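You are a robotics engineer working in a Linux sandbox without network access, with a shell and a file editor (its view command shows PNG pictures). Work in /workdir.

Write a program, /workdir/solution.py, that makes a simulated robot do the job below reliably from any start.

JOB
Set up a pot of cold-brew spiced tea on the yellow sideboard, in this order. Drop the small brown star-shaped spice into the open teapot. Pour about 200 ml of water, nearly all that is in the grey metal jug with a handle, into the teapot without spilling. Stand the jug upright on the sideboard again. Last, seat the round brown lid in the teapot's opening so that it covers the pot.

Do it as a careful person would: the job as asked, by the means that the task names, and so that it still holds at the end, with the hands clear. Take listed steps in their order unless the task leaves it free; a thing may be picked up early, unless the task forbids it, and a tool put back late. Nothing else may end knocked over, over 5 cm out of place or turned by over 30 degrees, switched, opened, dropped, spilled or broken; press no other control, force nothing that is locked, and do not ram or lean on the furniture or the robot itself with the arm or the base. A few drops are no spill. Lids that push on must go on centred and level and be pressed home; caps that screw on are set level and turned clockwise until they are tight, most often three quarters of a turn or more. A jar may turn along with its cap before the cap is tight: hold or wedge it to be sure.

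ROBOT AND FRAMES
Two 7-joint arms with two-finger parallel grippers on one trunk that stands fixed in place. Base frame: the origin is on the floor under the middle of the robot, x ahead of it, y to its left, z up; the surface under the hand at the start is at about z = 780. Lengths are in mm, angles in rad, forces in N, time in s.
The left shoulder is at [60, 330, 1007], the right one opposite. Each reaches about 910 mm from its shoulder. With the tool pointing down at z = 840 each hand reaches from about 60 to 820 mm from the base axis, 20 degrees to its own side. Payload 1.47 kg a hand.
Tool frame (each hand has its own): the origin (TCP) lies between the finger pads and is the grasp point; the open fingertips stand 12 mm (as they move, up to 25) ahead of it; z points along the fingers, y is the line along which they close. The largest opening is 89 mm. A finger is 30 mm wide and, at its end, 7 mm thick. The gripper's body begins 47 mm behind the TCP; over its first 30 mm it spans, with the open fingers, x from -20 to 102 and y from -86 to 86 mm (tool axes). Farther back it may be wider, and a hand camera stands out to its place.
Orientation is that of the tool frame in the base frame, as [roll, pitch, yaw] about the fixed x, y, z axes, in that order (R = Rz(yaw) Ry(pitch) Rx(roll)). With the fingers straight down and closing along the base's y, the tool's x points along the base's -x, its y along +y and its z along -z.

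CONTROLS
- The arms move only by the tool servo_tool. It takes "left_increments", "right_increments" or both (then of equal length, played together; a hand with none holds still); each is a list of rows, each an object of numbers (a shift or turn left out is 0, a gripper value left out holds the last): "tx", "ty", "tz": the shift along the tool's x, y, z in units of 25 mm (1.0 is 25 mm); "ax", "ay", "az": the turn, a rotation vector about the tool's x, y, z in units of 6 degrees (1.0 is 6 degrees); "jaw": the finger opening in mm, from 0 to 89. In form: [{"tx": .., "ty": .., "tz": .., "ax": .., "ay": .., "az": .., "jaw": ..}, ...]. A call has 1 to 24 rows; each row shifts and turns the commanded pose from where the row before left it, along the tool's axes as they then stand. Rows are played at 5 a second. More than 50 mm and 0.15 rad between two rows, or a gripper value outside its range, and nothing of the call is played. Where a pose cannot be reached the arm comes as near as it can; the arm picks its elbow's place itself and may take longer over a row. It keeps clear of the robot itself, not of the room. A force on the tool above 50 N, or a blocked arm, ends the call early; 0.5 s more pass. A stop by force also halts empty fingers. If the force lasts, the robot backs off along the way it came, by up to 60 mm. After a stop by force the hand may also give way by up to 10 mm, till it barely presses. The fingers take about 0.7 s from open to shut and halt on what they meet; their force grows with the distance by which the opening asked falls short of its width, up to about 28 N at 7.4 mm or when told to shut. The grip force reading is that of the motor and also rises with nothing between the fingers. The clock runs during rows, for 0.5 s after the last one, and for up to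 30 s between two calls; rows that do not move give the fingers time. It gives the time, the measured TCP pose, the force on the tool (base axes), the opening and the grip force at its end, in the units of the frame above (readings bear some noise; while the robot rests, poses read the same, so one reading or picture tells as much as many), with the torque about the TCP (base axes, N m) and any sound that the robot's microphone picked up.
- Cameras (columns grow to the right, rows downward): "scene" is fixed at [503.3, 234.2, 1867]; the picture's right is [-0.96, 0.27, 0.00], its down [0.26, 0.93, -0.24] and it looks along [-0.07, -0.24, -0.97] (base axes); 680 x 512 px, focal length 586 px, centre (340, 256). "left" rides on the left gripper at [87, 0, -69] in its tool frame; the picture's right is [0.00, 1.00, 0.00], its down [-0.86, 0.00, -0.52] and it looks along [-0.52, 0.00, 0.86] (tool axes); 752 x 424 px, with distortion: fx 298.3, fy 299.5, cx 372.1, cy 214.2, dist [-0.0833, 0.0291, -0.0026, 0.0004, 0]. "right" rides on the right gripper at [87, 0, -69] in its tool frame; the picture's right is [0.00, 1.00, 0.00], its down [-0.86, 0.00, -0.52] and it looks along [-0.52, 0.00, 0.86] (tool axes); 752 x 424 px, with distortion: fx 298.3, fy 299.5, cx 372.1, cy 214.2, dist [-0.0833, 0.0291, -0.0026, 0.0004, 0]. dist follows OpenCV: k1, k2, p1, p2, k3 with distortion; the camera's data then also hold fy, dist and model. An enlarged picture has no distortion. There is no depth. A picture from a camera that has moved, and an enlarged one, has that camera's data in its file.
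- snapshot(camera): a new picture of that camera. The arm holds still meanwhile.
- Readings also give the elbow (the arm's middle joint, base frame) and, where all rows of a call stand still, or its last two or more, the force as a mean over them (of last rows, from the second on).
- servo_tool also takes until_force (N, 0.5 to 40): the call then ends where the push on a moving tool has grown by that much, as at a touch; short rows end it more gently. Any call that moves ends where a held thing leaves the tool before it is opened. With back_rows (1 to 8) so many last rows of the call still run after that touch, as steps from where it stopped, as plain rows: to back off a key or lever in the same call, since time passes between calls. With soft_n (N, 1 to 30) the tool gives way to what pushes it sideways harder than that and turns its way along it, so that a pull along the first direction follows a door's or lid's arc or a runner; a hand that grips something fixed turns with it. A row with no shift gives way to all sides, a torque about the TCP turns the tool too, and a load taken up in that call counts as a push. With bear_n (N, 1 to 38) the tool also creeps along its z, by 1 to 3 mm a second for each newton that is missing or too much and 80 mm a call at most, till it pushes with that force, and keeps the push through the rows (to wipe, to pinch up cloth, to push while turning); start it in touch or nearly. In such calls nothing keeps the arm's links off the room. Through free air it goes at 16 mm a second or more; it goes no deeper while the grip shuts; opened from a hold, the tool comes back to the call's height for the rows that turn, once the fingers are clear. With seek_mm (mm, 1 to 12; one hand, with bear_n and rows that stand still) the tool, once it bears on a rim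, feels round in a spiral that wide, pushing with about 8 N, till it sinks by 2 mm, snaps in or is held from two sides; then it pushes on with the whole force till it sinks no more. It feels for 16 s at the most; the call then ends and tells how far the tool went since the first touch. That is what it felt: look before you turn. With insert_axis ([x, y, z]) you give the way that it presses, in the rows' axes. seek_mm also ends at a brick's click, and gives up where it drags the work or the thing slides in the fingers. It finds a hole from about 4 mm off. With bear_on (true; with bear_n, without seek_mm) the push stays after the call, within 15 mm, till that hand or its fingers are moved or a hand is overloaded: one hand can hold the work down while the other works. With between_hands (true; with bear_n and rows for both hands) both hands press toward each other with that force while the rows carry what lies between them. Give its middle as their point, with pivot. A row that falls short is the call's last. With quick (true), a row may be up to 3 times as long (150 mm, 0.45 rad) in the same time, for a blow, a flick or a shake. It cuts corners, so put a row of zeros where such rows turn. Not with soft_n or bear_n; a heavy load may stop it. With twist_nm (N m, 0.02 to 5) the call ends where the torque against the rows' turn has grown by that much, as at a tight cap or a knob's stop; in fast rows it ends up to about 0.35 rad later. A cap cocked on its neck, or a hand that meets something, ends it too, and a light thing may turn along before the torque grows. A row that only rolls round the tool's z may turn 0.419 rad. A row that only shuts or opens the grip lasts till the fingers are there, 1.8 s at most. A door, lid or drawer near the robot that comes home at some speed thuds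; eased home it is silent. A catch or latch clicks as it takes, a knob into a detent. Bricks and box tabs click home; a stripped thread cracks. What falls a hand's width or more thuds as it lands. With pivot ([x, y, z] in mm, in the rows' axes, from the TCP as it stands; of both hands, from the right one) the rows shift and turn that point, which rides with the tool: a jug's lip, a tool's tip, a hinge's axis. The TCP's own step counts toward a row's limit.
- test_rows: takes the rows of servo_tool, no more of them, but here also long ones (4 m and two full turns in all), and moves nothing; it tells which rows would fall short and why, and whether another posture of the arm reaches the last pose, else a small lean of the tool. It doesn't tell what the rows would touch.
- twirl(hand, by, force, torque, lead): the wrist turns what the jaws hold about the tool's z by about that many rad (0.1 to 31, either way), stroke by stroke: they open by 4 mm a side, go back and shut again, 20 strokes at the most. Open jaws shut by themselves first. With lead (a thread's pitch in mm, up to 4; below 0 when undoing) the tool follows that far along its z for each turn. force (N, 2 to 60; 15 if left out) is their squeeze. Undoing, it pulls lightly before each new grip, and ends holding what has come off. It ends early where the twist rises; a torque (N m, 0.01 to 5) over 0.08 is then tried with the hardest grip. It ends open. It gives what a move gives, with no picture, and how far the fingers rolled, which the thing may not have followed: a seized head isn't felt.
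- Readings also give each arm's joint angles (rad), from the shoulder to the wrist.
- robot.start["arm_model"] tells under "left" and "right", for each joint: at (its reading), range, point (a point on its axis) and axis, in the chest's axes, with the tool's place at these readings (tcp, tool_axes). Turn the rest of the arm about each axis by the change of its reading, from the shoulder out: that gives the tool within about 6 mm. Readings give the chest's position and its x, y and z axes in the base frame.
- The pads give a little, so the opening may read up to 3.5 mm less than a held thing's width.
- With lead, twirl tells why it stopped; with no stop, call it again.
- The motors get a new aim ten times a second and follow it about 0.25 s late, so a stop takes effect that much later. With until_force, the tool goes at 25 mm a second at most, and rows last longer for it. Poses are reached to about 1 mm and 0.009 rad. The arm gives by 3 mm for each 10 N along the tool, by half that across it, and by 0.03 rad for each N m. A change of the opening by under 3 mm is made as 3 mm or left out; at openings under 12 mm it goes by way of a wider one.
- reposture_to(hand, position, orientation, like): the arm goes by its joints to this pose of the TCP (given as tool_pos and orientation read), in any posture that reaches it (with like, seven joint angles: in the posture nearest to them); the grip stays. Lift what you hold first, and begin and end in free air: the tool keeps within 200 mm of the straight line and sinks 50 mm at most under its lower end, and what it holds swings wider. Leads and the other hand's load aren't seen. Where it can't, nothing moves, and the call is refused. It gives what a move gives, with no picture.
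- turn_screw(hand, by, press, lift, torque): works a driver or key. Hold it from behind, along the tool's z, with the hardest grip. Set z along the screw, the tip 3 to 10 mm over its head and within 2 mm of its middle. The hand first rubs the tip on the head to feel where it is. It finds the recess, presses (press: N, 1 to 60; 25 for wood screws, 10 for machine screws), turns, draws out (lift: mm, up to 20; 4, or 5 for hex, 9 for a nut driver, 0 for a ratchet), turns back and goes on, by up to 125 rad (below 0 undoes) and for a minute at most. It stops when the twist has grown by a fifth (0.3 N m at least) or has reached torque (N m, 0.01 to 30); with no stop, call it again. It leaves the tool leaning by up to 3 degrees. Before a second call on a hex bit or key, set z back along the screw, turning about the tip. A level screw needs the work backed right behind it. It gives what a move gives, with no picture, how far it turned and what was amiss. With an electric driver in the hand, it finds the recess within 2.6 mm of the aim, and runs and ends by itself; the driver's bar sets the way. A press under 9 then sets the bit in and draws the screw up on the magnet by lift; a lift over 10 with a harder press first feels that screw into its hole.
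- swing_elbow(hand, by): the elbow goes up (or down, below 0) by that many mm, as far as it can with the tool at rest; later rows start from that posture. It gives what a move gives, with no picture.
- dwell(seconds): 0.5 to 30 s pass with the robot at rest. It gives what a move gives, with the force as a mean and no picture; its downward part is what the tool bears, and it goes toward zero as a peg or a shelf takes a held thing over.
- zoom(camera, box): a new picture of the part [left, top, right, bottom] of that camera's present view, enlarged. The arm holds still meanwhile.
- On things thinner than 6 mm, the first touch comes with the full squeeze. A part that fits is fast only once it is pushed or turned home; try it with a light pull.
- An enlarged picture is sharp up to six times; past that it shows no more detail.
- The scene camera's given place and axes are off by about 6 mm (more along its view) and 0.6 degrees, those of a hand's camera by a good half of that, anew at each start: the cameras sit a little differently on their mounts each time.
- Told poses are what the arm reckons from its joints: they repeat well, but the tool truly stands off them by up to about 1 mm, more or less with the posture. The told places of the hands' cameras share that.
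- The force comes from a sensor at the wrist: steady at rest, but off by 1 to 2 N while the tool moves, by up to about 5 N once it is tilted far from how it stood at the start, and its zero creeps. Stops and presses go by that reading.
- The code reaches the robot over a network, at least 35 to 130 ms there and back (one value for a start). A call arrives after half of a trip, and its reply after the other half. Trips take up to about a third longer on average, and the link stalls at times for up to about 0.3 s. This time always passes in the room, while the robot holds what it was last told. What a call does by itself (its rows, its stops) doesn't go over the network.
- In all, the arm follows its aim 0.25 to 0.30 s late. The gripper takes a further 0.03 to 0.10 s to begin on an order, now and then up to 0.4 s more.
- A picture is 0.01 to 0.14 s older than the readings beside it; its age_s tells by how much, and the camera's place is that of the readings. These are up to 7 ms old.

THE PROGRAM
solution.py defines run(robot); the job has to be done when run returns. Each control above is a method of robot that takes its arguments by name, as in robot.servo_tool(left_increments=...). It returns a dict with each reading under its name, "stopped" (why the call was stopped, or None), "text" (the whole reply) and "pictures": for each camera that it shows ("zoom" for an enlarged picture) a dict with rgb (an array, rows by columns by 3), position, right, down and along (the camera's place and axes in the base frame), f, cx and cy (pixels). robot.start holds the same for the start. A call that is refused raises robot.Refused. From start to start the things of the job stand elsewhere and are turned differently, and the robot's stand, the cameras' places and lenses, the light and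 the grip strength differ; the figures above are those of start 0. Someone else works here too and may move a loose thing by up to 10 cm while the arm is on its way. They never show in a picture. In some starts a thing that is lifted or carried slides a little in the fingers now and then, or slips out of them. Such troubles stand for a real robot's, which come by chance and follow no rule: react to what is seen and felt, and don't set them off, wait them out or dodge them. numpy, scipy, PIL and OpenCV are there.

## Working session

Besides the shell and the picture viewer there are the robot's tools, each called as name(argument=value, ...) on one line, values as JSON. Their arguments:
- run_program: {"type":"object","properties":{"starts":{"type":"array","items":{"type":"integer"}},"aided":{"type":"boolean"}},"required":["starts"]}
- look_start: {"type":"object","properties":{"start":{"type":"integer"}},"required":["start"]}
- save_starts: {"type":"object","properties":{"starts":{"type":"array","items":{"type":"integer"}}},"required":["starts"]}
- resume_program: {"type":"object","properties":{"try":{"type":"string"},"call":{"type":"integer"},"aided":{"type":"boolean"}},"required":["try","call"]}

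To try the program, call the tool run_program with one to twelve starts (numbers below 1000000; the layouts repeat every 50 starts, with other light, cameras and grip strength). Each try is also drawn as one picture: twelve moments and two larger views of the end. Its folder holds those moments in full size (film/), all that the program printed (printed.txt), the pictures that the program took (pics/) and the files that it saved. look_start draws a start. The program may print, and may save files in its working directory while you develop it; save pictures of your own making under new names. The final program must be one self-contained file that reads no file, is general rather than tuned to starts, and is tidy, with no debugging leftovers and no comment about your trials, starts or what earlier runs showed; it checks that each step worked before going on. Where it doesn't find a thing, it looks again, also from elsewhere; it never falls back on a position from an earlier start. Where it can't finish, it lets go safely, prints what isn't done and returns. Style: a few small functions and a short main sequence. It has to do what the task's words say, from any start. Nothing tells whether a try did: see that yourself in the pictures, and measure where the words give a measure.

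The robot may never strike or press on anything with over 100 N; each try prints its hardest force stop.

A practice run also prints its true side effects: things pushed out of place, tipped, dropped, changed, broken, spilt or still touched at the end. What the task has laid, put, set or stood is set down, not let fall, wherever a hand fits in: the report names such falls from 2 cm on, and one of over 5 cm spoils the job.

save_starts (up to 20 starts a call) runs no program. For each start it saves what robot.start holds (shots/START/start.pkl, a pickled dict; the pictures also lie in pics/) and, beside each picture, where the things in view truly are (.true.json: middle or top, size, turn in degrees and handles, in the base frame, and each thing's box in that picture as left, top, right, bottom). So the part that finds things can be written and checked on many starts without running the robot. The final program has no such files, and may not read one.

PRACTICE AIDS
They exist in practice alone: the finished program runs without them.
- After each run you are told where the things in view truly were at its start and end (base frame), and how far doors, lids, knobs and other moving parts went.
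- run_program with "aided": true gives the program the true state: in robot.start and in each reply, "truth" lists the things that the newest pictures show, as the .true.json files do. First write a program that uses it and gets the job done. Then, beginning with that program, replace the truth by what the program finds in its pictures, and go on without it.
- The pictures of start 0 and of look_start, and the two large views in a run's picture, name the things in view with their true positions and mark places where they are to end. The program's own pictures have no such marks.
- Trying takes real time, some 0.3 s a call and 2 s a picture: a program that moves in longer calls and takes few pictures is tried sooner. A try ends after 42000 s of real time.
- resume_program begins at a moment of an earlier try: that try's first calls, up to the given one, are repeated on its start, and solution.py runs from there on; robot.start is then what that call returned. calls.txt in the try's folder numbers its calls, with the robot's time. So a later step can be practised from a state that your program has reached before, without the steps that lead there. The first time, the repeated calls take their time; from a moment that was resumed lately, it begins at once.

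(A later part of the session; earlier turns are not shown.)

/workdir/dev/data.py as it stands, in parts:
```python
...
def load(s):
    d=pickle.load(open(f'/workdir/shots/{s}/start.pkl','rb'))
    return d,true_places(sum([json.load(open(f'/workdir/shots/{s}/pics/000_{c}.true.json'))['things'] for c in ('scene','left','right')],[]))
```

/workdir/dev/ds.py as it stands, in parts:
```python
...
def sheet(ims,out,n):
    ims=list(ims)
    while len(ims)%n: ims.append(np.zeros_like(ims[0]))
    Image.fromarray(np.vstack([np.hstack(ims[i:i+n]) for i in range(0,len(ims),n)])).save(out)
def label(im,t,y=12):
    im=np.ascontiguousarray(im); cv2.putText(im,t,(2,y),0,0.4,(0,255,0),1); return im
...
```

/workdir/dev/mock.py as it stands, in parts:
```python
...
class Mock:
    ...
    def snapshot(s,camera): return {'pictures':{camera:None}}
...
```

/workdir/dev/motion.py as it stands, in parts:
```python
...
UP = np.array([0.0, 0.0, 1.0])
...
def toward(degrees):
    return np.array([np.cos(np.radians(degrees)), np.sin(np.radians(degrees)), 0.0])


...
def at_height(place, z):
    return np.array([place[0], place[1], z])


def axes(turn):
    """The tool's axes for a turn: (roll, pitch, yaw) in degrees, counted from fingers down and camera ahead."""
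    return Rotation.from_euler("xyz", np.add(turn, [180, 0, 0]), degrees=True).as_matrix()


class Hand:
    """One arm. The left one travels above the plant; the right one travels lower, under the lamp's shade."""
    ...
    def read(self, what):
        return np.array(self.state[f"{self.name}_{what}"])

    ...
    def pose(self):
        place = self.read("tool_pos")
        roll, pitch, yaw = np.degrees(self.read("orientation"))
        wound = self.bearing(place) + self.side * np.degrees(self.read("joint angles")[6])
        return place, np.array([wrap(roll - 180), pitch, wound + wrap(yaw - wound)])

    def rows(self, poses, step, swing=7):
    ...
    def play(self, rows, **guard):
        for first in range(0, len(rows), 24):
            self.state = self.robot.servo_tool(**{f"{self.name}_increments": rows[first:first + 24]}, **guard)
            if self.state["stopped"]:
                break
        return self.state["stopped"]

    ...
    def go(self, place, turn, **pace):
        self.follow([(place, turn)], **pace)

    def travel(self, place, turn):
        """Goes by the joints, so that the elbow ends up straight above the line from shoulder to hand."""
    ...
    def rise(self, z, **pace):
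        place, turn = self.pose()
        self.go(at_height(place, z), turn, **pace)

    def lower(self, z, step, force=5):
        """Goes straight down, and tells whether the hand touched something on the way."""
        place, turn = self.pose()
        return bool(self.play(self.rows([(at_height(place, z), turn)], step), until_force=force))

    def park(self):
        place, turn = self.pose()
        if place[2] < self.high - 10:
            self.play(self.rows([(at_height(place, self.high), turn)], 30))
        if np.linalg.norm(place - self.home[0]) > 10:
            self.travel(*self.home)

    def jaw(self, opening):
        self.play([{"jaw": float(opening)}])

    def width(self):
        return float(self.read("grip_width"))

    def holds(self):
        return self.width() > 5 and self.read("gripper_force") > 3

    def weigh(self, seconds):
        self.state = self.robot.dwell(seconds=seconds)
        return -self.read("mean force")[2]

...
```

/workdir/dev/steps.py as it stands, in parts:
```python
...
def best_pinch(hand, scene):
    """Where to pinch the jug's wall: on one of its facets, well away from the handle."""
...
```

```bash
cd /workdir; cat dev/exp_lift.py; tail -30 runs/032_start77/printed.txt; tail -30 runs/033_start77/printed.txt; python3 - <<'E'
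import json,glob
f=sorted(glob.glob('shots/4/**/*scene*.true.json',recursive=True))[0]
for t in json.load(open(f)) if isinstance(json.load(open(f)),list) else json.load(open(f))['things']:
    if 'jug' in t['name'] or 'lid' in t['name']: print(t)
E
sed -n 55,72p runs/037_start104/calls.txt
```

```text
def run(robot):
    hand = Hand.__new__(Hand); hand.robot, hand.name, hand.state, hand.side = robot, 'right', robot.start, -1
    hand.shoulder = np.array([60, -330, 1007.])
    def show(tag):
        r = robot.snapshot(camera='right'); T = {t['name']: t for t in r['truth']}; j = T.get('pewter jug')
        print(tag, hand.state['t'], hand.pose()[0], 'w', hand.width(), hand.read('gripper_force'), hand.read('contact_force'), j and (j['centre'], j['tilt']), hand.state['stopped'], hand.state.get('sound'))
    show('start')
    for k in range(16):
        p, t = hand.pose()
        hand.play(hand.rows([(p + 6 * UP, t)], 7))
        show(k)
        if hand.state['stopped']: break
    hand.weigh(1); show('later')
np.set_printoptions(precision=1, suppress=True, linewidth=200)
start 86.7 [397.2 111.4 898.2] w 11.2 [ 0.5 -1.2  0. ] ([391.0, 76.0, 850.0], 0) None None
end 90.1 [397.1 111.6 964.2] w 0.0 [ 0.  -0.3 -0.3] ([376.0, 124.0, 850.0], 0) stopped in row 14 (right hand): the held thing left the tool; the commanded pose is now the measured one None
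t: 90.1
left_tool_pos: [260.3, 329.7, 1100.1]
left_orientation: [-3.14, -0.527, -0.002]
left_contact_force: [0.9, -0.7, -0.3]
left_wrist_torque: [0.07, 0.08, 0.06]
left_grip_width: 0.0
left_gripper_force: 20.2
left_joint angles: [-0.002, -1.473, 0.002, 2.704, 0.002, 1.384, -0.002]
left_elbow: [-227.0, 330.3, 1088.1]
right_tool_pos: [397.1, 111.6, 964.2]
right_orientation: [-3.14, 0.001, -2.73]
right_contact_force: [0.0, -0.3, -0.3]
right_wrist_torque: [0.04, 0.0, 0.0]
right_grip_width: 0.0
right_gripper_force: 22.4
right_joint angles: [0.682, 0.298, 0.274, 1.681, -0.089, 1.173, -2.574]
right_e
later 91.8 [397.1 111.6 964.1] w 0.0 [-0.1 -0.3 -0.3] ([376.0, 124.0, 850.0], 0) None None
start 86.7 [397.2 111.4 898.2] w 11.2 28.1 [ 0.5 -1.2  0. ] ([391.0, 76.0, 850.0], 0) None None
0 87.7 [396.9 111.2 901.2] w 11.2 27.8 [-0.3 -0.4 -7. ] ([391.0, 76.0, 853.0], 0) None None
1 88.6 [396.8 112.  910.1] w 11.2 28.0 [-0.4 -0.2 -6.6] ([390.0, 77.0, 862.0], 0) None None
2 89.6 [396.6 112.1 916.5] w 11.2 27.8 [-0.3 -0.2 -7.2] ([390.0, 77.0, 868.0], 0) None None
3 90.6 [396.7 112.  921.9] w 11.2 27.9 [-0.4 -0.5 -7.5] ([390.0, 77.0, 874.0], 0) None None
4 91.6 [396.4 111.6 928. ] w 11.2 28.5 [ 0.  -0.4 -6.9] ([390.0, 77.0, 880.0], 0) None None
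5 92.7 [397.2 111.4 933.9] w 11.2 28.0 [ 0.3 -0.6 -6.9] ([391.0, 76.0, 886.0], 0) None None
6 93.7 [396.9 111.5 939.9] w 11.2 27.9 [-0.6 -0.6 -7.5] ([391.0, 76.0, 892.0], 0) None None
7 94.7 [397.  111.4 946.2] w 11.2 28.2 [-0.4 -0.4 -7.1] ([391.0, 77.0, 898.0], 0) None None
8 95.7 [396.9 112.  952.8] w 11.2 27.8 [-0.1 -0.3 -7.3] ([391.0, 77.0, 904.0], 0) None None
9 96.6 [396.9 111.8 958.6] w 11.2 28.4 [-0.4 -0.1 -7. ] ([391.0, 77.0, 911.0], 0) None None
10 97.6 [396.6 111.7 964.8] w 11.2 27.5 [-0.3  0.  -7.1] ([391.0, 77.0, 917.0], 0) None None
11 98.6 [396.8 111.6 969.8] w 11.2 27.9 [-0.1 -0.3 -7.1] ([391.0, 77.0, 922.0], 0) None None
12 99.6 [396.9 112.1 976. ] w 11.2 27.9 [ 0.  -0.1 -7.1] ([391.0, 77.0, 928.0], 0) None None
13 100.5 [397.1 112.1 982.2] w 11.2 28.1 [-0.4 -0.3 -7. ] ([391.0, 77.0, 934.0], 0) None None
14 101.5 [396.7 112.  988.1] w 11.2 28.4 [-0.1 -0.5 -7. ] ([391.0, 77.0, 940.0], 0) None None
15 102.5 [396.7 111.9 994.8] w 11.2 27.4 [-0.3 -0.3 -7.3] ([391.0, 77.0, 947.0], 0) None None
later 104.3 [396.7 111.8 994.6] w 11.2 28.1 [-0.3 -0.3 -7.2] ([391.0, 77.0, 946.0], 0) None None
{'name': 'pewter jug', 'centre': [434.0, -176.0, 850.0], 'size': [143.0, 96.0, 141.0], 'yaw': 12.0, 'tilt': 0, 'foot_top_z': [780.0, 921.0], 'box': [155, 255, 225, 335]}
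{'name': 'teapot lid', 'centre': [538.0, 103.0, 800.0], 'size': [86.0, 86.0, 40.0], 'yaw': 79.0, 'tilt': 0, 'foot_top_z': [780.0, 820.0], 'handles': [[538.0, 103.0, 816.0]], 'box': [323, 343, 369, 390]}
55 88.1 s reposture_to
56 88.2 s snapshot
57 90.0 s reposture_to
58 92.7 s servo_tool
59 94.5 s reposture_to
60 94.5 s snapshot
61 96.4 s reposture_to
62 97.7 s servo_tool
63 100.0 s reposture_to
64 100.8 s servo_tool
65 100.8 s snapshot
66 101.9 s servo_tool
67 102.0 s snapshot
68 102.9 s servo_tool
69 106.3 s servo_tool
70 107.5 s servo_tool
71 107.5 s snapshot
72 111.1 s servo_tool
```

View /workdir/runs/037_start104/film.png

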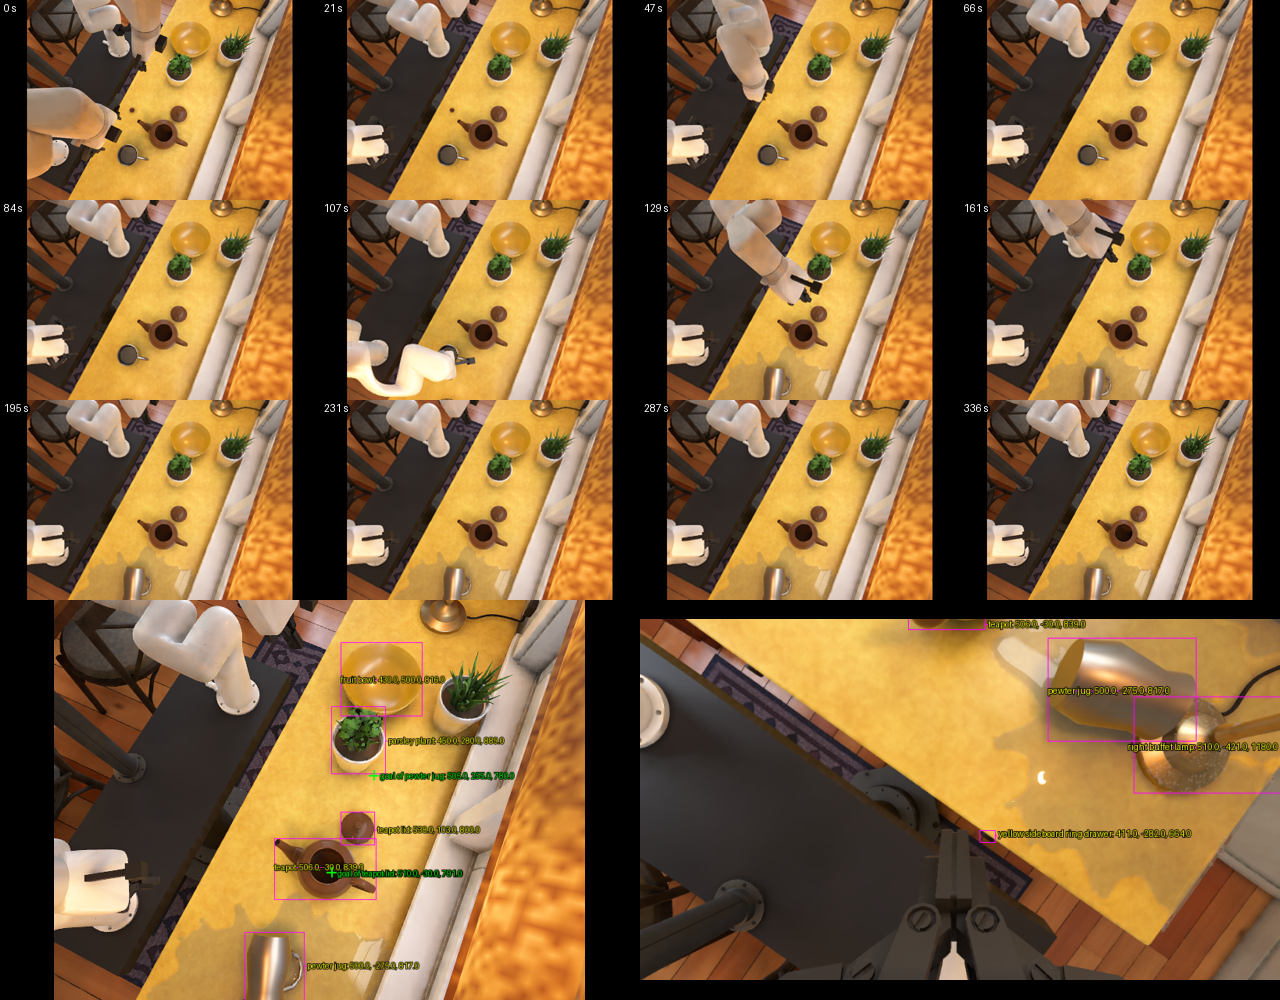

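```bash
cd /workdir; cat > dev/exp_deep.py <<'E'

DEPTH = 38
def run(robot):
    hand = Hand.__new__(Hand); hand.robot, hand.name, hand.state, hand.side = robot, 'right', robot.start, -1
    hand.shoulder = np.array([60, -330, 1007.])
    def show(tag):
        r = robot.snapshot(camera='right'); T = {t['name']: t for t in r['truth']}; j = T.get('pewter jug'); p, t = hand.pose()
        print(tag, hand.state['t'], p, 'w', hand.width(), hand.read('gripper_force'), hand.read('contact_force'), j and (j['centre'], (np.array(j['centre']) - p) @ axes(t), j['yaw'], j['tilt']), hand.state['stopped'], hand.state.get('sound'))
    print(hand.lower(921 - DEPTH, step=20, force=6)); show('down')
    hand.jaw(0); show('shut')
    p, t = hand.pose()
    hand.play(hand.rows([(p + 115 * UP, t)], 5)); show('up')
    hand.weigh(1); show('later')
np.set_printoptions(precision=1, suppress=True, linewidth=200)
E
cat dev/motion.py dev/exp_deep.py > solution.py
```

```text
(no output)
```

resume_program(try="037_start104", call=68, aided=true)

```text
start 104: the program ran to its end; ended at 115 s after 8 calls; force stops 0; side effects: spilled 5 ml or g; something was spilt; picture: runs/038_start104/film.png
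truly, at the start (base frame, mm): star anise middle [312.0, 20.0, 784.0], turned -61.0 degrees; teapot middle [506.0, -30.0, 839.0], turned 0.0 degrees; pewter jug middle [433.0, -176.0, 850.0], turned 12.0 degrees; yellow sideboard top top [505.0, 255.0, 780.0], turned -90.0 degrees; teapot lid middle [538.0, 103.0, 800.0], turned 79.0 degrees; parsley plant middle [450.0, 280.0, 889.0], turned -90.0 degrees; right buffet lamp middle [510.0, -420.0, 1180.0], turned 180.0 degrees
truly, at the end (base frame, mm): star anise middle [551.0, -6.0, 802.0], turned -143.0 degrees; teapot middle [506.0, -30.0, 839.0], turned 0.0 degrees; pewter jug middle [446.0, -220.0, 850.0], turned 6.0 degrees; yellow sideboard top top [505.0, 255.0, 780.0], turned -90.0 degrees; teapot lid middle [538.0, 103.0, 800.0], turned 79.0 degrees; right buffet lamp middle [510.0, -420.0, 1180.0], turned 180.0 degrees; parsley plant middle [450.0, 280.0, 889.0], turned -90.0 degrees; yellow sideboard ring drawer middle [411.0, -282.0, 664.0], slid to 0.0 (shut 0.0, open 323.0); fruit bowl middle [430.0, 500.0, 816.0], turned -90.0 degrees; right buffet lamp cord middle [669.0, -473.0, 786.0]; right buffet lamp plug middle [747.0, -500.0, 840.0], turned -90.0 degrees
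truly, parts that move: yellow sideboard ring drawer slides from 0 (shut) to 323 (open) mm: 0 at the start, 0 to 0 on the way, 0 at the end; yellow sideboard linen drawer slides from 0 (shut) to 323 (open) mm: 0 at the start, 0 to 0 on the way, 0 at the end
False
down 106.9 [ 436.7 -210.6  882.9] w 36.0 0.1 [ 0.2 -0.1  0.2] ([433.0, -176.0, 850.0], array([ 16.5, -30.5,  33. ]), 12.0, 0) None None
shut 107.9 [ 436.3 -210.1  882.7] w 9.2 27.7 [-0.6  0.4  0.1] ([433.0, -174.0, 854.0], array([ 17.8, -31.8,  28.5]), 11.0, 7) None None
up 113.2 [ 436.8 -210.1  996.9] w 0.0 22.2 [ 0.  -0.3 -0.1] ([446.0, -219.0, 850.0], array([  2.6,  12.3, 146.9]), 7.0, 0) stopped in row 24 (right hand): the held thing left the tool; the commanded pose is now the measured one None
later 114.8 [ 436.9 -210.2  996.9] w 0.0 22.4 [ 0.  -0.3 -0.1] ([446.0, -220.0, 850.0], array([  2.3,  13. , 146.9]), 6.0, 0) None None
```

```bash
cd /workdir; python3 - <<'E'
s=open('dev/exp_deep.py').read()
s=s.replace("""    hand.play(hand.rows([(p + 115 * UP, t)], 5)); show('up')
""","""    hand.play(hand.rows([(p + 64 * UP, t)], 5)); show('up')
    for k in range(7):
        p, t = hand.pose(); hand.play(hand.rows([(p + 9.5 * UP, t)], 5)); show(k)
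""")
open('dev/exp_deep.py','w').write(s)
E
cat dev/motion.py dev/exp_deep.py > solution.py
```

```text
(no output)
```

resume_program(try="037_start104", call=68, aided=true)

```text
start 104: the program ran to its end; ended at 121 s after 22 calls; force stops 0; side effects: pewter jug is still touched; picture: runs/039_start104/film.png
truly, at the start (base frame, mm): star anise middle [312.0, 20.0, 784.0], turned -61.0 degrees; teapot middle [506.0, -30.0, 839.0], turned 0.0 degrees; pewter jug middle [433.0, -176.0, 850.0], turned 12.0 degrees; yellow sideboard top top [505.0, 255.0, 780.0], turned -90.0 degrees; teapot lid middle [538.0, 103.0, 800.0], turned 79.0 degrees; parsley plant middle [450.0, 280.0, 889.0], turned -90.0 degrees; right buffet lamp middle [510.0, -420.0, 1180.0], turned 180.0 degrees
truly, at the end (base frame, mm): teapot middle [506.0, -30.0, 839.0], turned 0.0 degrees; pewter jug middle [433.0, -174.0, 984.0], turned 11.0 degrees; yellow sideboard top top [505.0, 255.0, 780.0], turned -90.0 degrees; teapot lid middle [538.0, 103.0, 800.0], turned 79.0 degrees; right buffet lamp middle [510.0, -420.0, 1180.0], turned 180.0 degrees; parsley plant middle [450.0, 280.0, 889.0], turned -90.0 degrees; fruit bowl middle [430.0, 500.0, 816.0], turned -90.0 degrees; right buffet lamp cord middle [669.0, -473.0, 786.0]
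False
down 106.9 [ 436.7 -210.6  882.9] w 36.0 0.1 [ 0.2 -0.1  0.2] ([433.0, -176.0, 850.0], array([ 16.5, -30.5,  33. ]), 12.0, 0) None None
shut 108.3 [ 436.2 -210.1  882.8] w 8.8 27.7 [-0.4  1.5  0. ] ([433.0, -174.0, 854.0], array([ 17.8, -31.7,  28.7]), 11.0, 7) None None
up 111.6 [ 437.3 -209.4  947.4] w 9.2 27.4 [ 0.4 -0.1 -6.9] ([433.0, -173.0, 918.0], array([ 17. , -32.5,  29.4]), 11.0, 7) None None
0 112.7 [ 437.  -210.3  956.9] w 9.2 28.3 [ 0.  -0.1 -6.8] ([433.0, -174.0, 928.0], array([ 17.2, -32.2,  28.9]), 11.0, 7) None None
1 113.7 [ 436.6 -209.6  966.5] w 9.2 27.6 [ 0.2  0.  -7. ] ([433.0, -173.0, 937.0], array([ 17.7, -32.2,  29.5]), 11.0, 7) None None
2 114.8 [ 436.8 -209.9  975.1] w 9.2 28.1 [ 0.1 -0.1 -7. ] ([433.0, -174.0, 946.0], array([ 17.2, -31.8,  29.1]), 11.0, 7) None None
3 115.9 [ 437.3 -210.4  984.2] w 9.2 27.6 [ 0.1 -0.1 -6.9] ([434.0, -174.0, 955.0], array([ 17.9, -31.9,  29.2]), 11.0, 7) None None
4 117.0 [ 437.2 -209.8  994.7] w 9.2 27.7 [ 0.2 -0.1 -6.9] ([434.0, -173.0, 966.0], array([ 18.1, -32.2,  28.7]), 11.0, 7) None None
5 118.0 [ 437.  -210.4 1003.1] w 9.2 28.0 [ 0.2 -0.1 -6.9] ([434.0, -174.0, 974.0], array([ 18.1, -31.7,  29.1]), 11.0, 7) None None
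6 119.1 [ 436.8 -210.1 1013.2] w 9.2 28.3 [ 0.2  0.1 -6.9] ([434.0, -174.0, 984.0], array([ 18.1, -31.4,  29.2]), 11.0, 7) None None
later 120.7 [ 436.8 -210.1 1013.1] w 9.2 27.8 [ 0.2  0.  -7. ] ([433.0, -174.0, 984.0], array([ 17.3, -31.9,  29.1]), 11.0, 7) None None
```

```bash
cd /workdir; python3 - <<'E'
s=open('dev/exp_deep.py').read()
a=s.index("    hand.play(hand.rows([(p + 64"); b=s.index("    hand.weigh(1)")
s=s[:a]+"    hand.play(hand.rows([(p + 115 * UP, t)], 5)[:ROWS]); show('up')\n"+s[b:]
s=s.replace("DEPTH = 38","DEPTH, ROWS = 38, 19")
open('dev/exp_deep.py','w').write(s)
E
cat dev/motion.py dev/exp_deep.py > solution.py; ls runs/038_start104/pics runs/038_start104/film
```

```text
runs/038_start104/film:
00_0s.png
01_14s.png
02_21s.png
03_36s.png
04_47s.png
05_60s.png
06_66s.png
07_78s.png
08_90s.png
09_102s.png
10_108s.png
11_115s.png

runs/038_start104/pics:
087_right.json
087_right.png
090_right.json
090_right.png
092_right.json
092_right.png
095_right.json
095_right.png
```

resume_program(try="037_start104", call=68, aided=true)

```text
start 104: the program ran to its end; ended at 114 s after 8 calls; force stops 0; side effects: pewter jug is still touched; picture: runs/040_start104/film.png
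truly, at the start (base frame, mm): star anise middle [312.0, 20.0, 784.0], turned -61.0 degrees; teapot middle [506.0, -30.0, 839.0], turned 0.0 degrees; pewter jug middle [433.0, -176.0, 850.0], turned 12.0 degrees; yellow sideboard top top [505.0, 255.0, 780.0], turned -90.0 degrees; teapot lid middle [538.0, 103.0, 800.0], turned 79.0 degrees; parsley plant middle [450.0, 280.0, 889.0], turned -90.0 degrees; right buffet lamp middle [510.0, -420.0, 1180.0], turned 180.0 degrees
truly, at the end (base frame, mm): teapot middle [506.0, -30.0, 839.0], turned 0.0 degrees; pewter jug middle [433.0, -174.0, 945.0], turned 11.0 degrees; yellow sideboard top top [505.0, 255.0, 780.0], turned -90.0 degrees; teapot lid middle [538.0, 103.0, 800.0], turned 79.0 degrees; right buffet lamp middle [510.0, -420.0, 1180.0], turned 180.0 degrees; parsley plant middle [450.0, 280.0, 889.0], turned -90.0 degrees; fruit bowl middle [430.0, 500.0, 816.0], turned -90.0 degrees; right buffet lamp cord middle [669.0, -473.0, 786.0]
False
down 106.9 [ 436.7 -210.6  882.9] w 36.0 0.1 [ 0.2 -0.1  0.2] ([433.0, -176.0, 850.0], array([ 16.5, -30.5,  33. ]), 12.0, 0) None None
shut 108.3 [ 436.2 -210.1  882.8] w 8.8 27.7 [-0.4  1.5  0. ] ([433.0, -174.0, 854.0], array([ 17.8, -31.7,  28.7]), 11.0, 7) None None
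up 112.8 [ 436.8 -210.6  974.5] w 9.2 27.4 [ 0.  -0.2 -6.7] ([433.0, -174.0, 945.0], array([ 17.6, -32.3,  29.5]), 11.0, 7) None None
later 114.4 [ 436.9 -210.5  974.3] w 9.2 27.6 [ 0.  -0.2 -6.7] ([433.0, -174.0, 945.0], array([ 17.5, -32.3,  29.3]), 11.0, 7) None None
```

```bash
cd /workdir; sed -i 's/DEPTH, ROWS = 38, 19/DEPTH, ROWS = 38, 24/' dev/exp_deep.py; cat dev/motion.py dev/exp_deep.py > solution.py
```

```text
(no output)
```

resume_program(try="037_start104", call=68, aided=true)

```text
start 104: the program ran to its end; ended at 115 s after 8 calls; force stops 0; side effects: pewter jug is still touched; picture: runs/041_start104/film.png
truly, at the start (base frame, mm): star anise middle [312.0, 20.0, 784.0], turned -61.0 degrees; teapot middle [506.0, -30.0, 839.0], turned 0.0 degrees; pewter jug middle [433.0, -176.0, 850.0], turned 12.0 degrees; yellow sideboard top top [505.0, 255.0, 780.0], turned -90.0 degrees; teapot lid middle [538.0, 103.0, 800.0], turned 79.0 degrees; parsley plant middle [450.0, 280.0, 889.0], turned -90.0 degrees; right buffet lamp middle [510.0, -420.0, 1180.0], turned 180.0 degrees
truly, at the end (base frame, mm): teapot middle [506.0, -30.0, 839.0], turned 0.0 degrees; pewter jug middle [433.0, -174.0, 970.0], turned 11.0 degrees; yellow sideboard top top [505.0, 255.0, 780.0], turned -90.0 degrees; teapot lid middle [538.0, 103.0, 800.0], turned 79.0 degrees; right buffet lamp middle [510.0, -420.0, 1180.0], turned 180.0 degrees; parsley plant middle [450.0, 280.0, 889.0], turned -90.0 degrees; fruit bowl middle [430.0, 500.0, 816.0], turned -90.0 degrees; right buffet lamp cord middle [669.0, -473.0, 786.0]
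False
down 106.9 [ 436.7 -210.6  882.9] w 36.0 0.1 [ 0.2 -0.1  0.2] ([433.0, -176.0, 850.0], array([ 16.5, -30.5,  33. ]), 12.0, 0) None None
shut 107.9 [ 436.3 -210.1  882.7] w 9.2 27.7 [-0.6  0.4  0.1] ([433.0, -174.0, 854.0], array([ 17.8, -31.8,  28.5]), 11.0, 7) None None
up 113.4 [ 437.1 -210.   998.8] w 9.2 27.4 [ 0.1 -0.2 -6.8] ([434.0, -174.0, 970.0], array([ 17.8, -31.4,  28.8]), 11.0, 7) None None
later 115.0 [ 437.1 -209.9  998.6] w 9.2 27.6 [ 0.1 -0.2 -7. ] ([433.0, -174.0, 970.0], array([ 16.9, -31.9,  28.6]), 11.0, 7) None None
```

```bash
cd /workdir; python3 - <<'E'
s=open('dev/exp_deep.py').read()
a=s.index("    hand.play(hand.rows([(p + 115"); b=s.index("    hand.weigh(1)")
s=s[:a]+"""    for k in range(6):
        hand.play(hand.rows([(p + 115 * UP, t)], 5)); show('up')
        if hand.state['stopped']: break
        hand.play(hand.rows([(p + 10 * UP, t)], 10)); 
        if hand.state['stopped']: show('down'); break
"""+s[b:]
open('dev/exp_deep.py','w').write(s)
E
cat dev/motion.py dev/exp_deep.py > solution.py
```

```text
(no output)
```

resume_program(try="037_start104", call=68, aided=true)

```text
start 104: the program ran to its end; ended at 151 s after 24 calls; force stops 0; side effects: pewter jug is still touched; picture: runs/042_start104/film.png
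truly, at the start (base frame, mm): star anise middle [312.0, 20.0, 784.0], turned -61.0 degrees; teapot middle [506.0, -30.0, 839.0], turned 0.0 degrees; pewter jug middle [433.0, -176.0, 850.0], turned 12.0 degrees; yellow sideboard top top [505.0, 255.0, 780.0], turned -90.0 degrees; teapot lid middle [538.0, 103.0, 800.0], turned 79.0 degrees; parsley plant middle [450.0, 280.0, 889.0], turned -90.0 degrees; right buffet lamp middle [510.0, -420.0, 1180.0], turned 180.0 degrees
truly, at the end (base frame, mm): teapot middle [506.0, -30.0, 839.0], turned 0.0 degrees; pewter jug middle [441.0, -187.0, 853.0], turned -1.0 degrees; yellow sideboard top top [505.0, 255.0, 780.0], turned -90.0 degrees; teapot lid middle [538.0, 103.0, 800.0], turned 79.0 degrees; right buffet lamp middle [510.0, -420.0, 1180.0], turned 180.0 degrees; parsley plant middle [450.0, 280.0, 889.0], turned -90.0 degrees; right buffet lamp cord middle [669.0, -473.0, 786.0]; fruit bowl middle [430.0, 500.0, 816.0], turned -90.0 degrees
False
down 106.9 [ 436.7 -210.6  882.9] w 36.0 0.1 [ 0.2 -0.1  0.2] ([433.0, -176.0, 850.0], array([ 16.5, -30.5,  33. ]), 12.0, 0) None None
shut 108.3 [ 436.2 -210.1  882.8] w 8.8 27.7 [-0.4  1.5  0. ] ([433.0, -174.0, 854.0], array([ 17.8, -31.7,  28.7]), 11.0, 7) None None
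up 113.8 [ 437.1 -210.   998.6] w 7.6 27.3 [ 0.1 -0.2 -7. ] ([438.0, -187.0, 924.0], array([ 13.8, -18.8,  74.5]), 5.0, 9) None None
up 120.7 [ 429.1 -206.6  976.3] w 8.4 28.5 [ 0.2 -0.3 -6.8] ([429.0, -185.0, 914.0], array([ 13.3, -19. ,  61.7]), -2.0, 8) None None
up 127.2 [ 429.4 -206.4  976.3] w 8.4 27.7 [ 0.   0.  -6.9] ([429.0, -185.0, 915.0], array([ 13. , -19. ,  60.7]), -2.0, 8) None None
up 133.9 [ 430.7 -206.7  978.6] w 8.0 28.0 [-0.1 -0.1 -6.7] ([433.0, -186.0, 914.0], array([ 14.5, -17.1,  64. ]), -2.0, 9) None None
up 140.4 [ 430.9 -205.6  976.3] w 8.0 27.8 [-0.1 -0.2 -6.9] ([431.0, -183.0, 915.0], array([ 14. , -19.7,  60.7]), -2.0, 7) None None
up 147.1 [ 431.5 -206.1  979.6] w 8.4 28.2 [ 0.1 -0.3 -7.2] ([433.0, -186.0, 917.0], array([ 13.6, -16.8,  62.1]), -2.0, 9) None None
later 151.1 [ 442.9 -212.6  912.2] w 8.8 28.0 [ -1.7 -10.   26.4] ([441.0, -187.0, 853.0], array([ 11.7, -21.6,  59.7]), -1.0, 5) None None
```

```bash
cd /workdir; cat > dev/exp_cycle.py <<'E'

DEPTH, CYCLES = 38, 8
np.set_printoptions(precision=1, suppress=True, linewidth=200)
def run(robot):
    hands = [Hand(robot, "left"), Hand(robot, "right")]; hand = hands[1]
    def jug(r):
        T = {t['name']: t for t in r['truth']}; return T.get('pewter jug')
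    j = jug(robot.start)
    for h in hands: h.park()
    for k in range(CYCLES):
        rim = at_height(np.array(j['centre']) - 23.5 * toward(j['yaw']), 921)
        place, turn = best_pinch(hand, {'jug': (rim, j['yaw'])}); place[2] = 921 - DEPTH
        hand.jaw(36); hand.travel(at_height(place, 1000), turn); hand.go(at_height(place, 955), turn)
        if hand.lower(place[2], step=20, force=6): print('touch'); break
        hand.jaw(0)
        s = hand.play(hand.rows([(at_height(place, 1040), turn)], 5))
        j = jug(robot.snapshot(camera='right')); p, t = hand.pose()
        print(k, hand.state['t'], 'z', round(p[2] - place[2]), 'w', hand.width(), j and ((np.array(j['centre']) - p) @ axes(t), j['centre'], j['tilt']), s and s[:40])
        if hand.holds():
            hand.lower(place[2] - 16, step=5)
        hand.jaw(36); hand.rise(1040)
        j = jug(robot.snapshot(camera='right'))
        if not j or j['tilt'] > 5: print('over', j); break
E
cat dev/motion.py dev/vision.py dev/steps.py dev/exp_cycle.py > solution.py
```

```text
(no output)
```

run_program(starts=[104,108,77,102], aided=true)

```text
start 104: the program ran to its end; ended at 213 s after 103 calls; force stops 0; side effects: none; picture: runs/043_start104/film.png
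truly, at the start (base frame, mm): star anise middle [312.0, 20.0, 784.0], turned -61.0 degrees; teapot middle [506.0, -30.0, 839.0], turned 0.0 degrees; pewter jug middle [433.0, -176.0, 850.0], turned 12.0 degrees; yellow sideboard top top [505.0, 255.0, 780.0], turned -90.0 degrees; teapot lid middle [538.0, 103.0, 800.0], turned 79.0 degrees; parsley plant middle [450.0, 280.0, 889.0], turned -90.0 degrees; right buffet lamp middle [510.0, -420.0, 1180.0], turned 180.0 degrees
truly, at the end (base frame, mm): star anise middle [312.0, 20.0, 784.0], turned -61.0 degrees; teapot middle [506.0, -30.0, 839.0], turned 0.0 degrees; pewter jug middle [388.0, -169.0, 850.0], turned 62.0 degrees; yellow sideboard top top [505.0, 255.0, 780.0], turned -90.0 degrees; teapot lid middle [538.0, 103.0, 800.0], turned 79.0 degrees; right buffet lamp middle [510.0, -420.0, 1180.0], turned 180.0 degrees; parsley plant middle [450.0, 280.0, 889.0], turned -90.0 degrees; fruit bowl middle [430.0, 500.0, 816.0], turned -90.0 degrees; yellow sideboard ring drawer middle [411.0, -282.0, 664.0], slid to 0.0 (shut 0.0, open 323.0)
truly, parts that move: yellow sideboard ring drawer slides from 0 (shut) to 323 (open) mm: 0 at the start, 0 to 0 on the way, 0 at the end
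0 25.7 z 157 w 9.2 (array([ 19.8, -34.3,  27.9]), [428.0, -173.0, 1012.0], 8) None
1 53.6 z 157 w 9.2 (array([ 19. , -34.4,  28.1]), [417.0, -163.0, 1012.0], 8) None
2 81.5 z 157 w 9.6 (array([ 18.5, -34.4,  29.2]), [405.0, -157.0, 1011.0], 7) None
3 107.9 z 157 w 9.6 (array([ 19.5, -34.5,  28.8]), [392.0, -151.0, 1011.0], 7) None
4 134.4 z 157 w 9.6 (array([ 19.5, -33.9,  28.7]), [380.0, -148.0, 1011.0], 7) None
5 157.7 z 80 w 0.0 (array([  8.2,   4.8, 112.9]), [400.0, -167.0, 850.0], 0) stopped in row 16 (right hand): the held
6 176.1 z 157 w 9.6 (array([ 19.1, -34. ,  28.2]), [395.0, -167.0, 1012.0], 7) None
7 202.5 z 158 w 11.2 (array([ 18.9, -29.1,  50.8]), [389.0, -169.0, 990.0], 1) None

start 108: the program ran to its end; ended at 223 s after 106 calls; force stops 0; side effects: none; picture: runs/043_start108/film.png
truly, at the start (base frame, mm): star anise middle [493.0, -118.0, 784.0], turned -81.0 degrees; teapot middle [598.0, 101.0, 839.0], turned -15.0 degrees; pewter jug middle [292.0, -255.0, 850.0], turned 80.0 degrees; yellow sideboard top top [505.0, 305.0, 780.0], turned -90.0 degrees; teapot lid middle [389.0, -33.0, 800.0], turned -113.0 degrees; right buffet lamp middle [510.0, -370.0, 1180.0], turned 180.0 degrees; parsley plant middle [450.0, 330.0, 889.0], turned -90.0 degrees
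truly, at the end (base frame, mm): star anise middle [493.0, -118.0, 784.0], turned -81.0 degrees; teapot middle [598.0, 101.0, 839.0], turned -15.0 degrees; pewter jug middle [242.0, -326.0, 850.0], turned 121.0 degrees; yellow sideboard top top [505.0, 305.0, 780.0], turned -90.0 degrees; teapot lid middle [389.0, -33.0, 800.0], turned -113.0 degrees; right buffet lamp middle [510.0, -370.0, 1180.0], turned 180.0 degrees; parsley plant middle [450.0, 330.0, 889.0], turned -90.0 degrees; fruit bowl middle [430.0, 550.0, 816.0], turned -90.0 degrees; yellow sideboard ring drawer middle [411.0, -232.0, 664.0], slid to 0.0 (shut 0.0, open 323.0)
truly, parts that move: yellow sideboard ring drawer slides from 0 (shut) to 323 (open) mm: 0 at the start, 0 to 0 on the way, 0 at the end
0 24.2 z 157 w 9.7 (array([ 18.9, -34.2,  27.9]), [288.0, -259.0, 1012.0], 7) None
1 51.0 z 157 w 9.7 (array([ 18.7, -34. ,  30. ]), [278.0, -265.0, 1010.0], 7) None
2 78.0 z 157 w 9.7 (array([ 19.2, -33.4,  28.7]), [269.0, -273.0, 1011.0], 7) None
3 105.0 z 157 w 9.7 (array([ 18.6, -33.9,  28.6]), [260.0, -282.0, 1011.0], 7) None
4 132.1 z 158 w 10.8 (array([ 17.2, -28.1,  54.9]), [256.0, -291.0, 986.0], 3) None
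5 157.7 z 157 w 9.7 (array([ 18.5, -33.5,  29.2]), [257.0, -298.0, 1011.0], 7) None
6 184.4 z 157 w 9.7 (array([ 19.1, -34.4,  29.3]), [249.0, -309.0, 1011.0], 8) None
7 211.5 z 157 w 9.7 (array([ 18.7, -33.9,  29.4]), [246.0, -320.0, 1011.0], 7) None

start 77: the program ran to its end; ended at 257 s after 106 calls; force stops 0; side effects: none; picture: runs/043_start77/film.png
truly, at the start (base frame, mm): star anise middle [457.0, -44.0, 784.0], turned 80.0 degrees; teapot middle [627.0, -3.0, 839.0], turned 134.0 degrees; pewter jug middle [388.0, 77.0, 850.0], turned -179.0 degrees; yellow sideboard top top [505.0, 355.0, 780.0], turned -90.0 degrees; teapot lid middle [309.0, 214.0, 800.0], turned 122.0 degrees; right buffet lamp middle [510.0, -320.0, 1180.0], turned -180.0 degrees; parsley plant middle [450.0, 380.0, 889.0], turned -90.0 degrees
truly, at the end (base frame, mm): star anise middle [457.0, -44.0, 784.0], turned 80.0 degrees; teapot middle [627.0, -3.0, 839.0], turned 134.0 degrees; pewter jug middle [441.0, 90.0, 850.0], turned -172.0 degrees; yellow sideboard top top [505.0, 355.0, 780.0], turned -90.0 degrees; teapot lid middle [309.0, 214.0, 800.0], turned 122.0 degrees; parsley plant middle [450.0, 380.0, 889.0], turned -90.0 degrees; fruit bowl middle [430.0, 600.0, 816.0], turned -90.0 degrees; yellow sideboard linen drawer middle [412.0, 355.0, 664.0], slid to 0.0 (shut 0.0, open 323.0)
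truly, parts that move: yellow sideboard ring drawer slides from 0 (shut) to 323 (open) mm: 0 at the start, 0 to 0 on the way, 0 at the end; yellow sideboard linen drawer slides from 0 (shut) to 323 (open) mm: 0 at the start, 0 to 0 on the way, 0 at the end
0 25.6 z 156 w 9.7 (array([ 19.4, -34.4,  28.6]), [393.0, 73.0, 1011.0], 7) None
1 57.3 z 157 w 9.2 (array([-19. , -34.2,  28.3]), [397.0, 74.0, 1012.0], 8) None
2 89.2 z 158 w 9.7 (array([ 17.9, -33.3,  30.6]), [405.0, 80.0, 1010.0], 7) None
3 121.5 z 156 w 9.7 (array([-19.9, -33.8,  27.7]), [414.0, 77.0, 1012.0], 8) None
4 149.3 z 157 w 9.7 (array([-19.1, -33.4,  28.4]), [419.0, 88.0, 1012.0], 8) None
5 181.2 z 157 w 9.7 (array([ 19.1, -33.9,  29.1]), [425.0, 90.0, 1011.0], 7) None
6 213.2 z 158 w 9.7 (array([-19.6, -32.9,  29.1]), [431.0, 91.0, 1012.0], 8) None
7 245.0 z 156 w 9.7 (array([ 19.6, -34.1,  29.4]), [437.0, 93.0, 1010.0], 8) None

start 102: the program ran to its end; ended at 243 s after 106 calls; force stops 0; side effects: none; picture: runs/043_start102/film.png
truly, at the start (base frame, mm): star anise middle [517.0, -95.0, 784.0], turned -179.0 degrees; teapot middle [593.0, 95.0, 839.0], turned -153.0 degrees; pewter jug middle [356.0, -159.0, 850.0], turned 177.0 degrees; yellow sideboard top top [505.0, 305.0, 780.0], turned -90.0 degrees; teapot lid middle [289.0, 238.0, 800.0], turned 153.0 degrees; right buffet lamp middle [510.0, -370.0, 1180.0], turned 180.0 degrees; parsley plant middle [450.0, 330.0, 889.0], turned -90.0 degrees
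truly, at the end (base frame, mm): star anise middle [517.0, -95.0, 784.0], turned -179.0 degrees; teapot middle [593.0, 95.0, 839.0], turned -153.0 degrees; pewter jug middle [415.0, -151.0, 850.0], turned 166.0 degrees; yellow sideboard top top [505.0, 305.0, 780.0], turned -90.0 degrees; teapot lid middle [289.0, 238.0, 800.0], turned 153.0 degrees; right buffet lamp middle [510.0, -370.0, 1180.0], turned 180.0 degrees; parsley plant middle [450.0, 330.0, 889.0], turned -90.0 degrees; yellow sideboard ring drawer middle [411.0, -232.0, 664.0], slid to 0.0 (shut 0.0, open 323.0); fruit bowl middle [430.0, 550.0, 816.0], turned -90.0 degrees
truly, parts that move: yellow sideboard ring drawer slides from 0 (shut) to 323 (open) mm: 0 at the start, 0 to 0 on the way, 0 at the end
0 24.5 z 157 w 9.6 (array([-19.5, -33.5,  28.7]), [359.0, -156.0, 1011.0], 7) None
1 52.1 z 157 w 9.6 (array([-19.7, -34.4,  29.2]), [366.0, -150.0, 1011.0], 7) None
2 81.3 z 157 w 9.2 (array([-19.7, -33.6,  27.9]), [374.0, -144.0, 1012.0], 8) None
3 112.2 z 157 w 9.6 (array([ 18.8, -33.8,  29.5]), [381.0, -146.0, 1011.0], 7) None
4 144.9 z 156 w 9.2 (array([-17.8, -31.9,  30.3]), [386.0, -152.0, 1009.0], 7) None
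5 172.3 z 157 w 9.6 (array([-19.7, -33.6,  29.1]), [396.0, -145.0, 1011.0], 7) None
6 199.9 z 160 w 9.2 (array([-19.9, -34. ,  26.9]), [405.0, -140.0, 1016.0], 8) None
7 231.4 z 156 w 9.6 (array([ 19.3, -33.8,  28.2]), [413.0, -143.0, 1011.0], 7) None
```

```bash
cd /workdir; ls runs/043_start104/pics | head -40; python3 - <<'E'
import sys,glob; sys.path.insert(0,'dev')
from ds import *
ims=[]
for r,ks in (('043_start104',(0,14)),('043_start108',(0,8)),('043_start77',(0,2))):
    f=sorted(glob.glob(f'runs/{r}/pics/*_right.png')); f=[x for x in f if '000_' not in x]
    for k in ks: ims.append(label(np.array(Image.open(f[k]).convert('RGB')),f[k][5:]))
sheet(ims,'/tmp/a.png',2)
E
```

```text
000_left.json
000_left.png
000_right.json
000_right.png
000_scene.json
000_scene.png
013_right.json
013_right.png
020_right.json
020_right.png
030_right.json
030_right.png
037_right.json
037_right.png
047_right.json
047_right.png
054_right.json
054_right.png
064_right.json
064_right.png
070_right.json
070_right.png
081_right.json
081_right.png
087_right.json
087_right.png
095_right.json
095_right.png
099_right.json
099_right.png
108_right.json
108_right.png
114_right.json
114_right.png
123_right.json
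123_right.png
129_right.json
129_right.png
```

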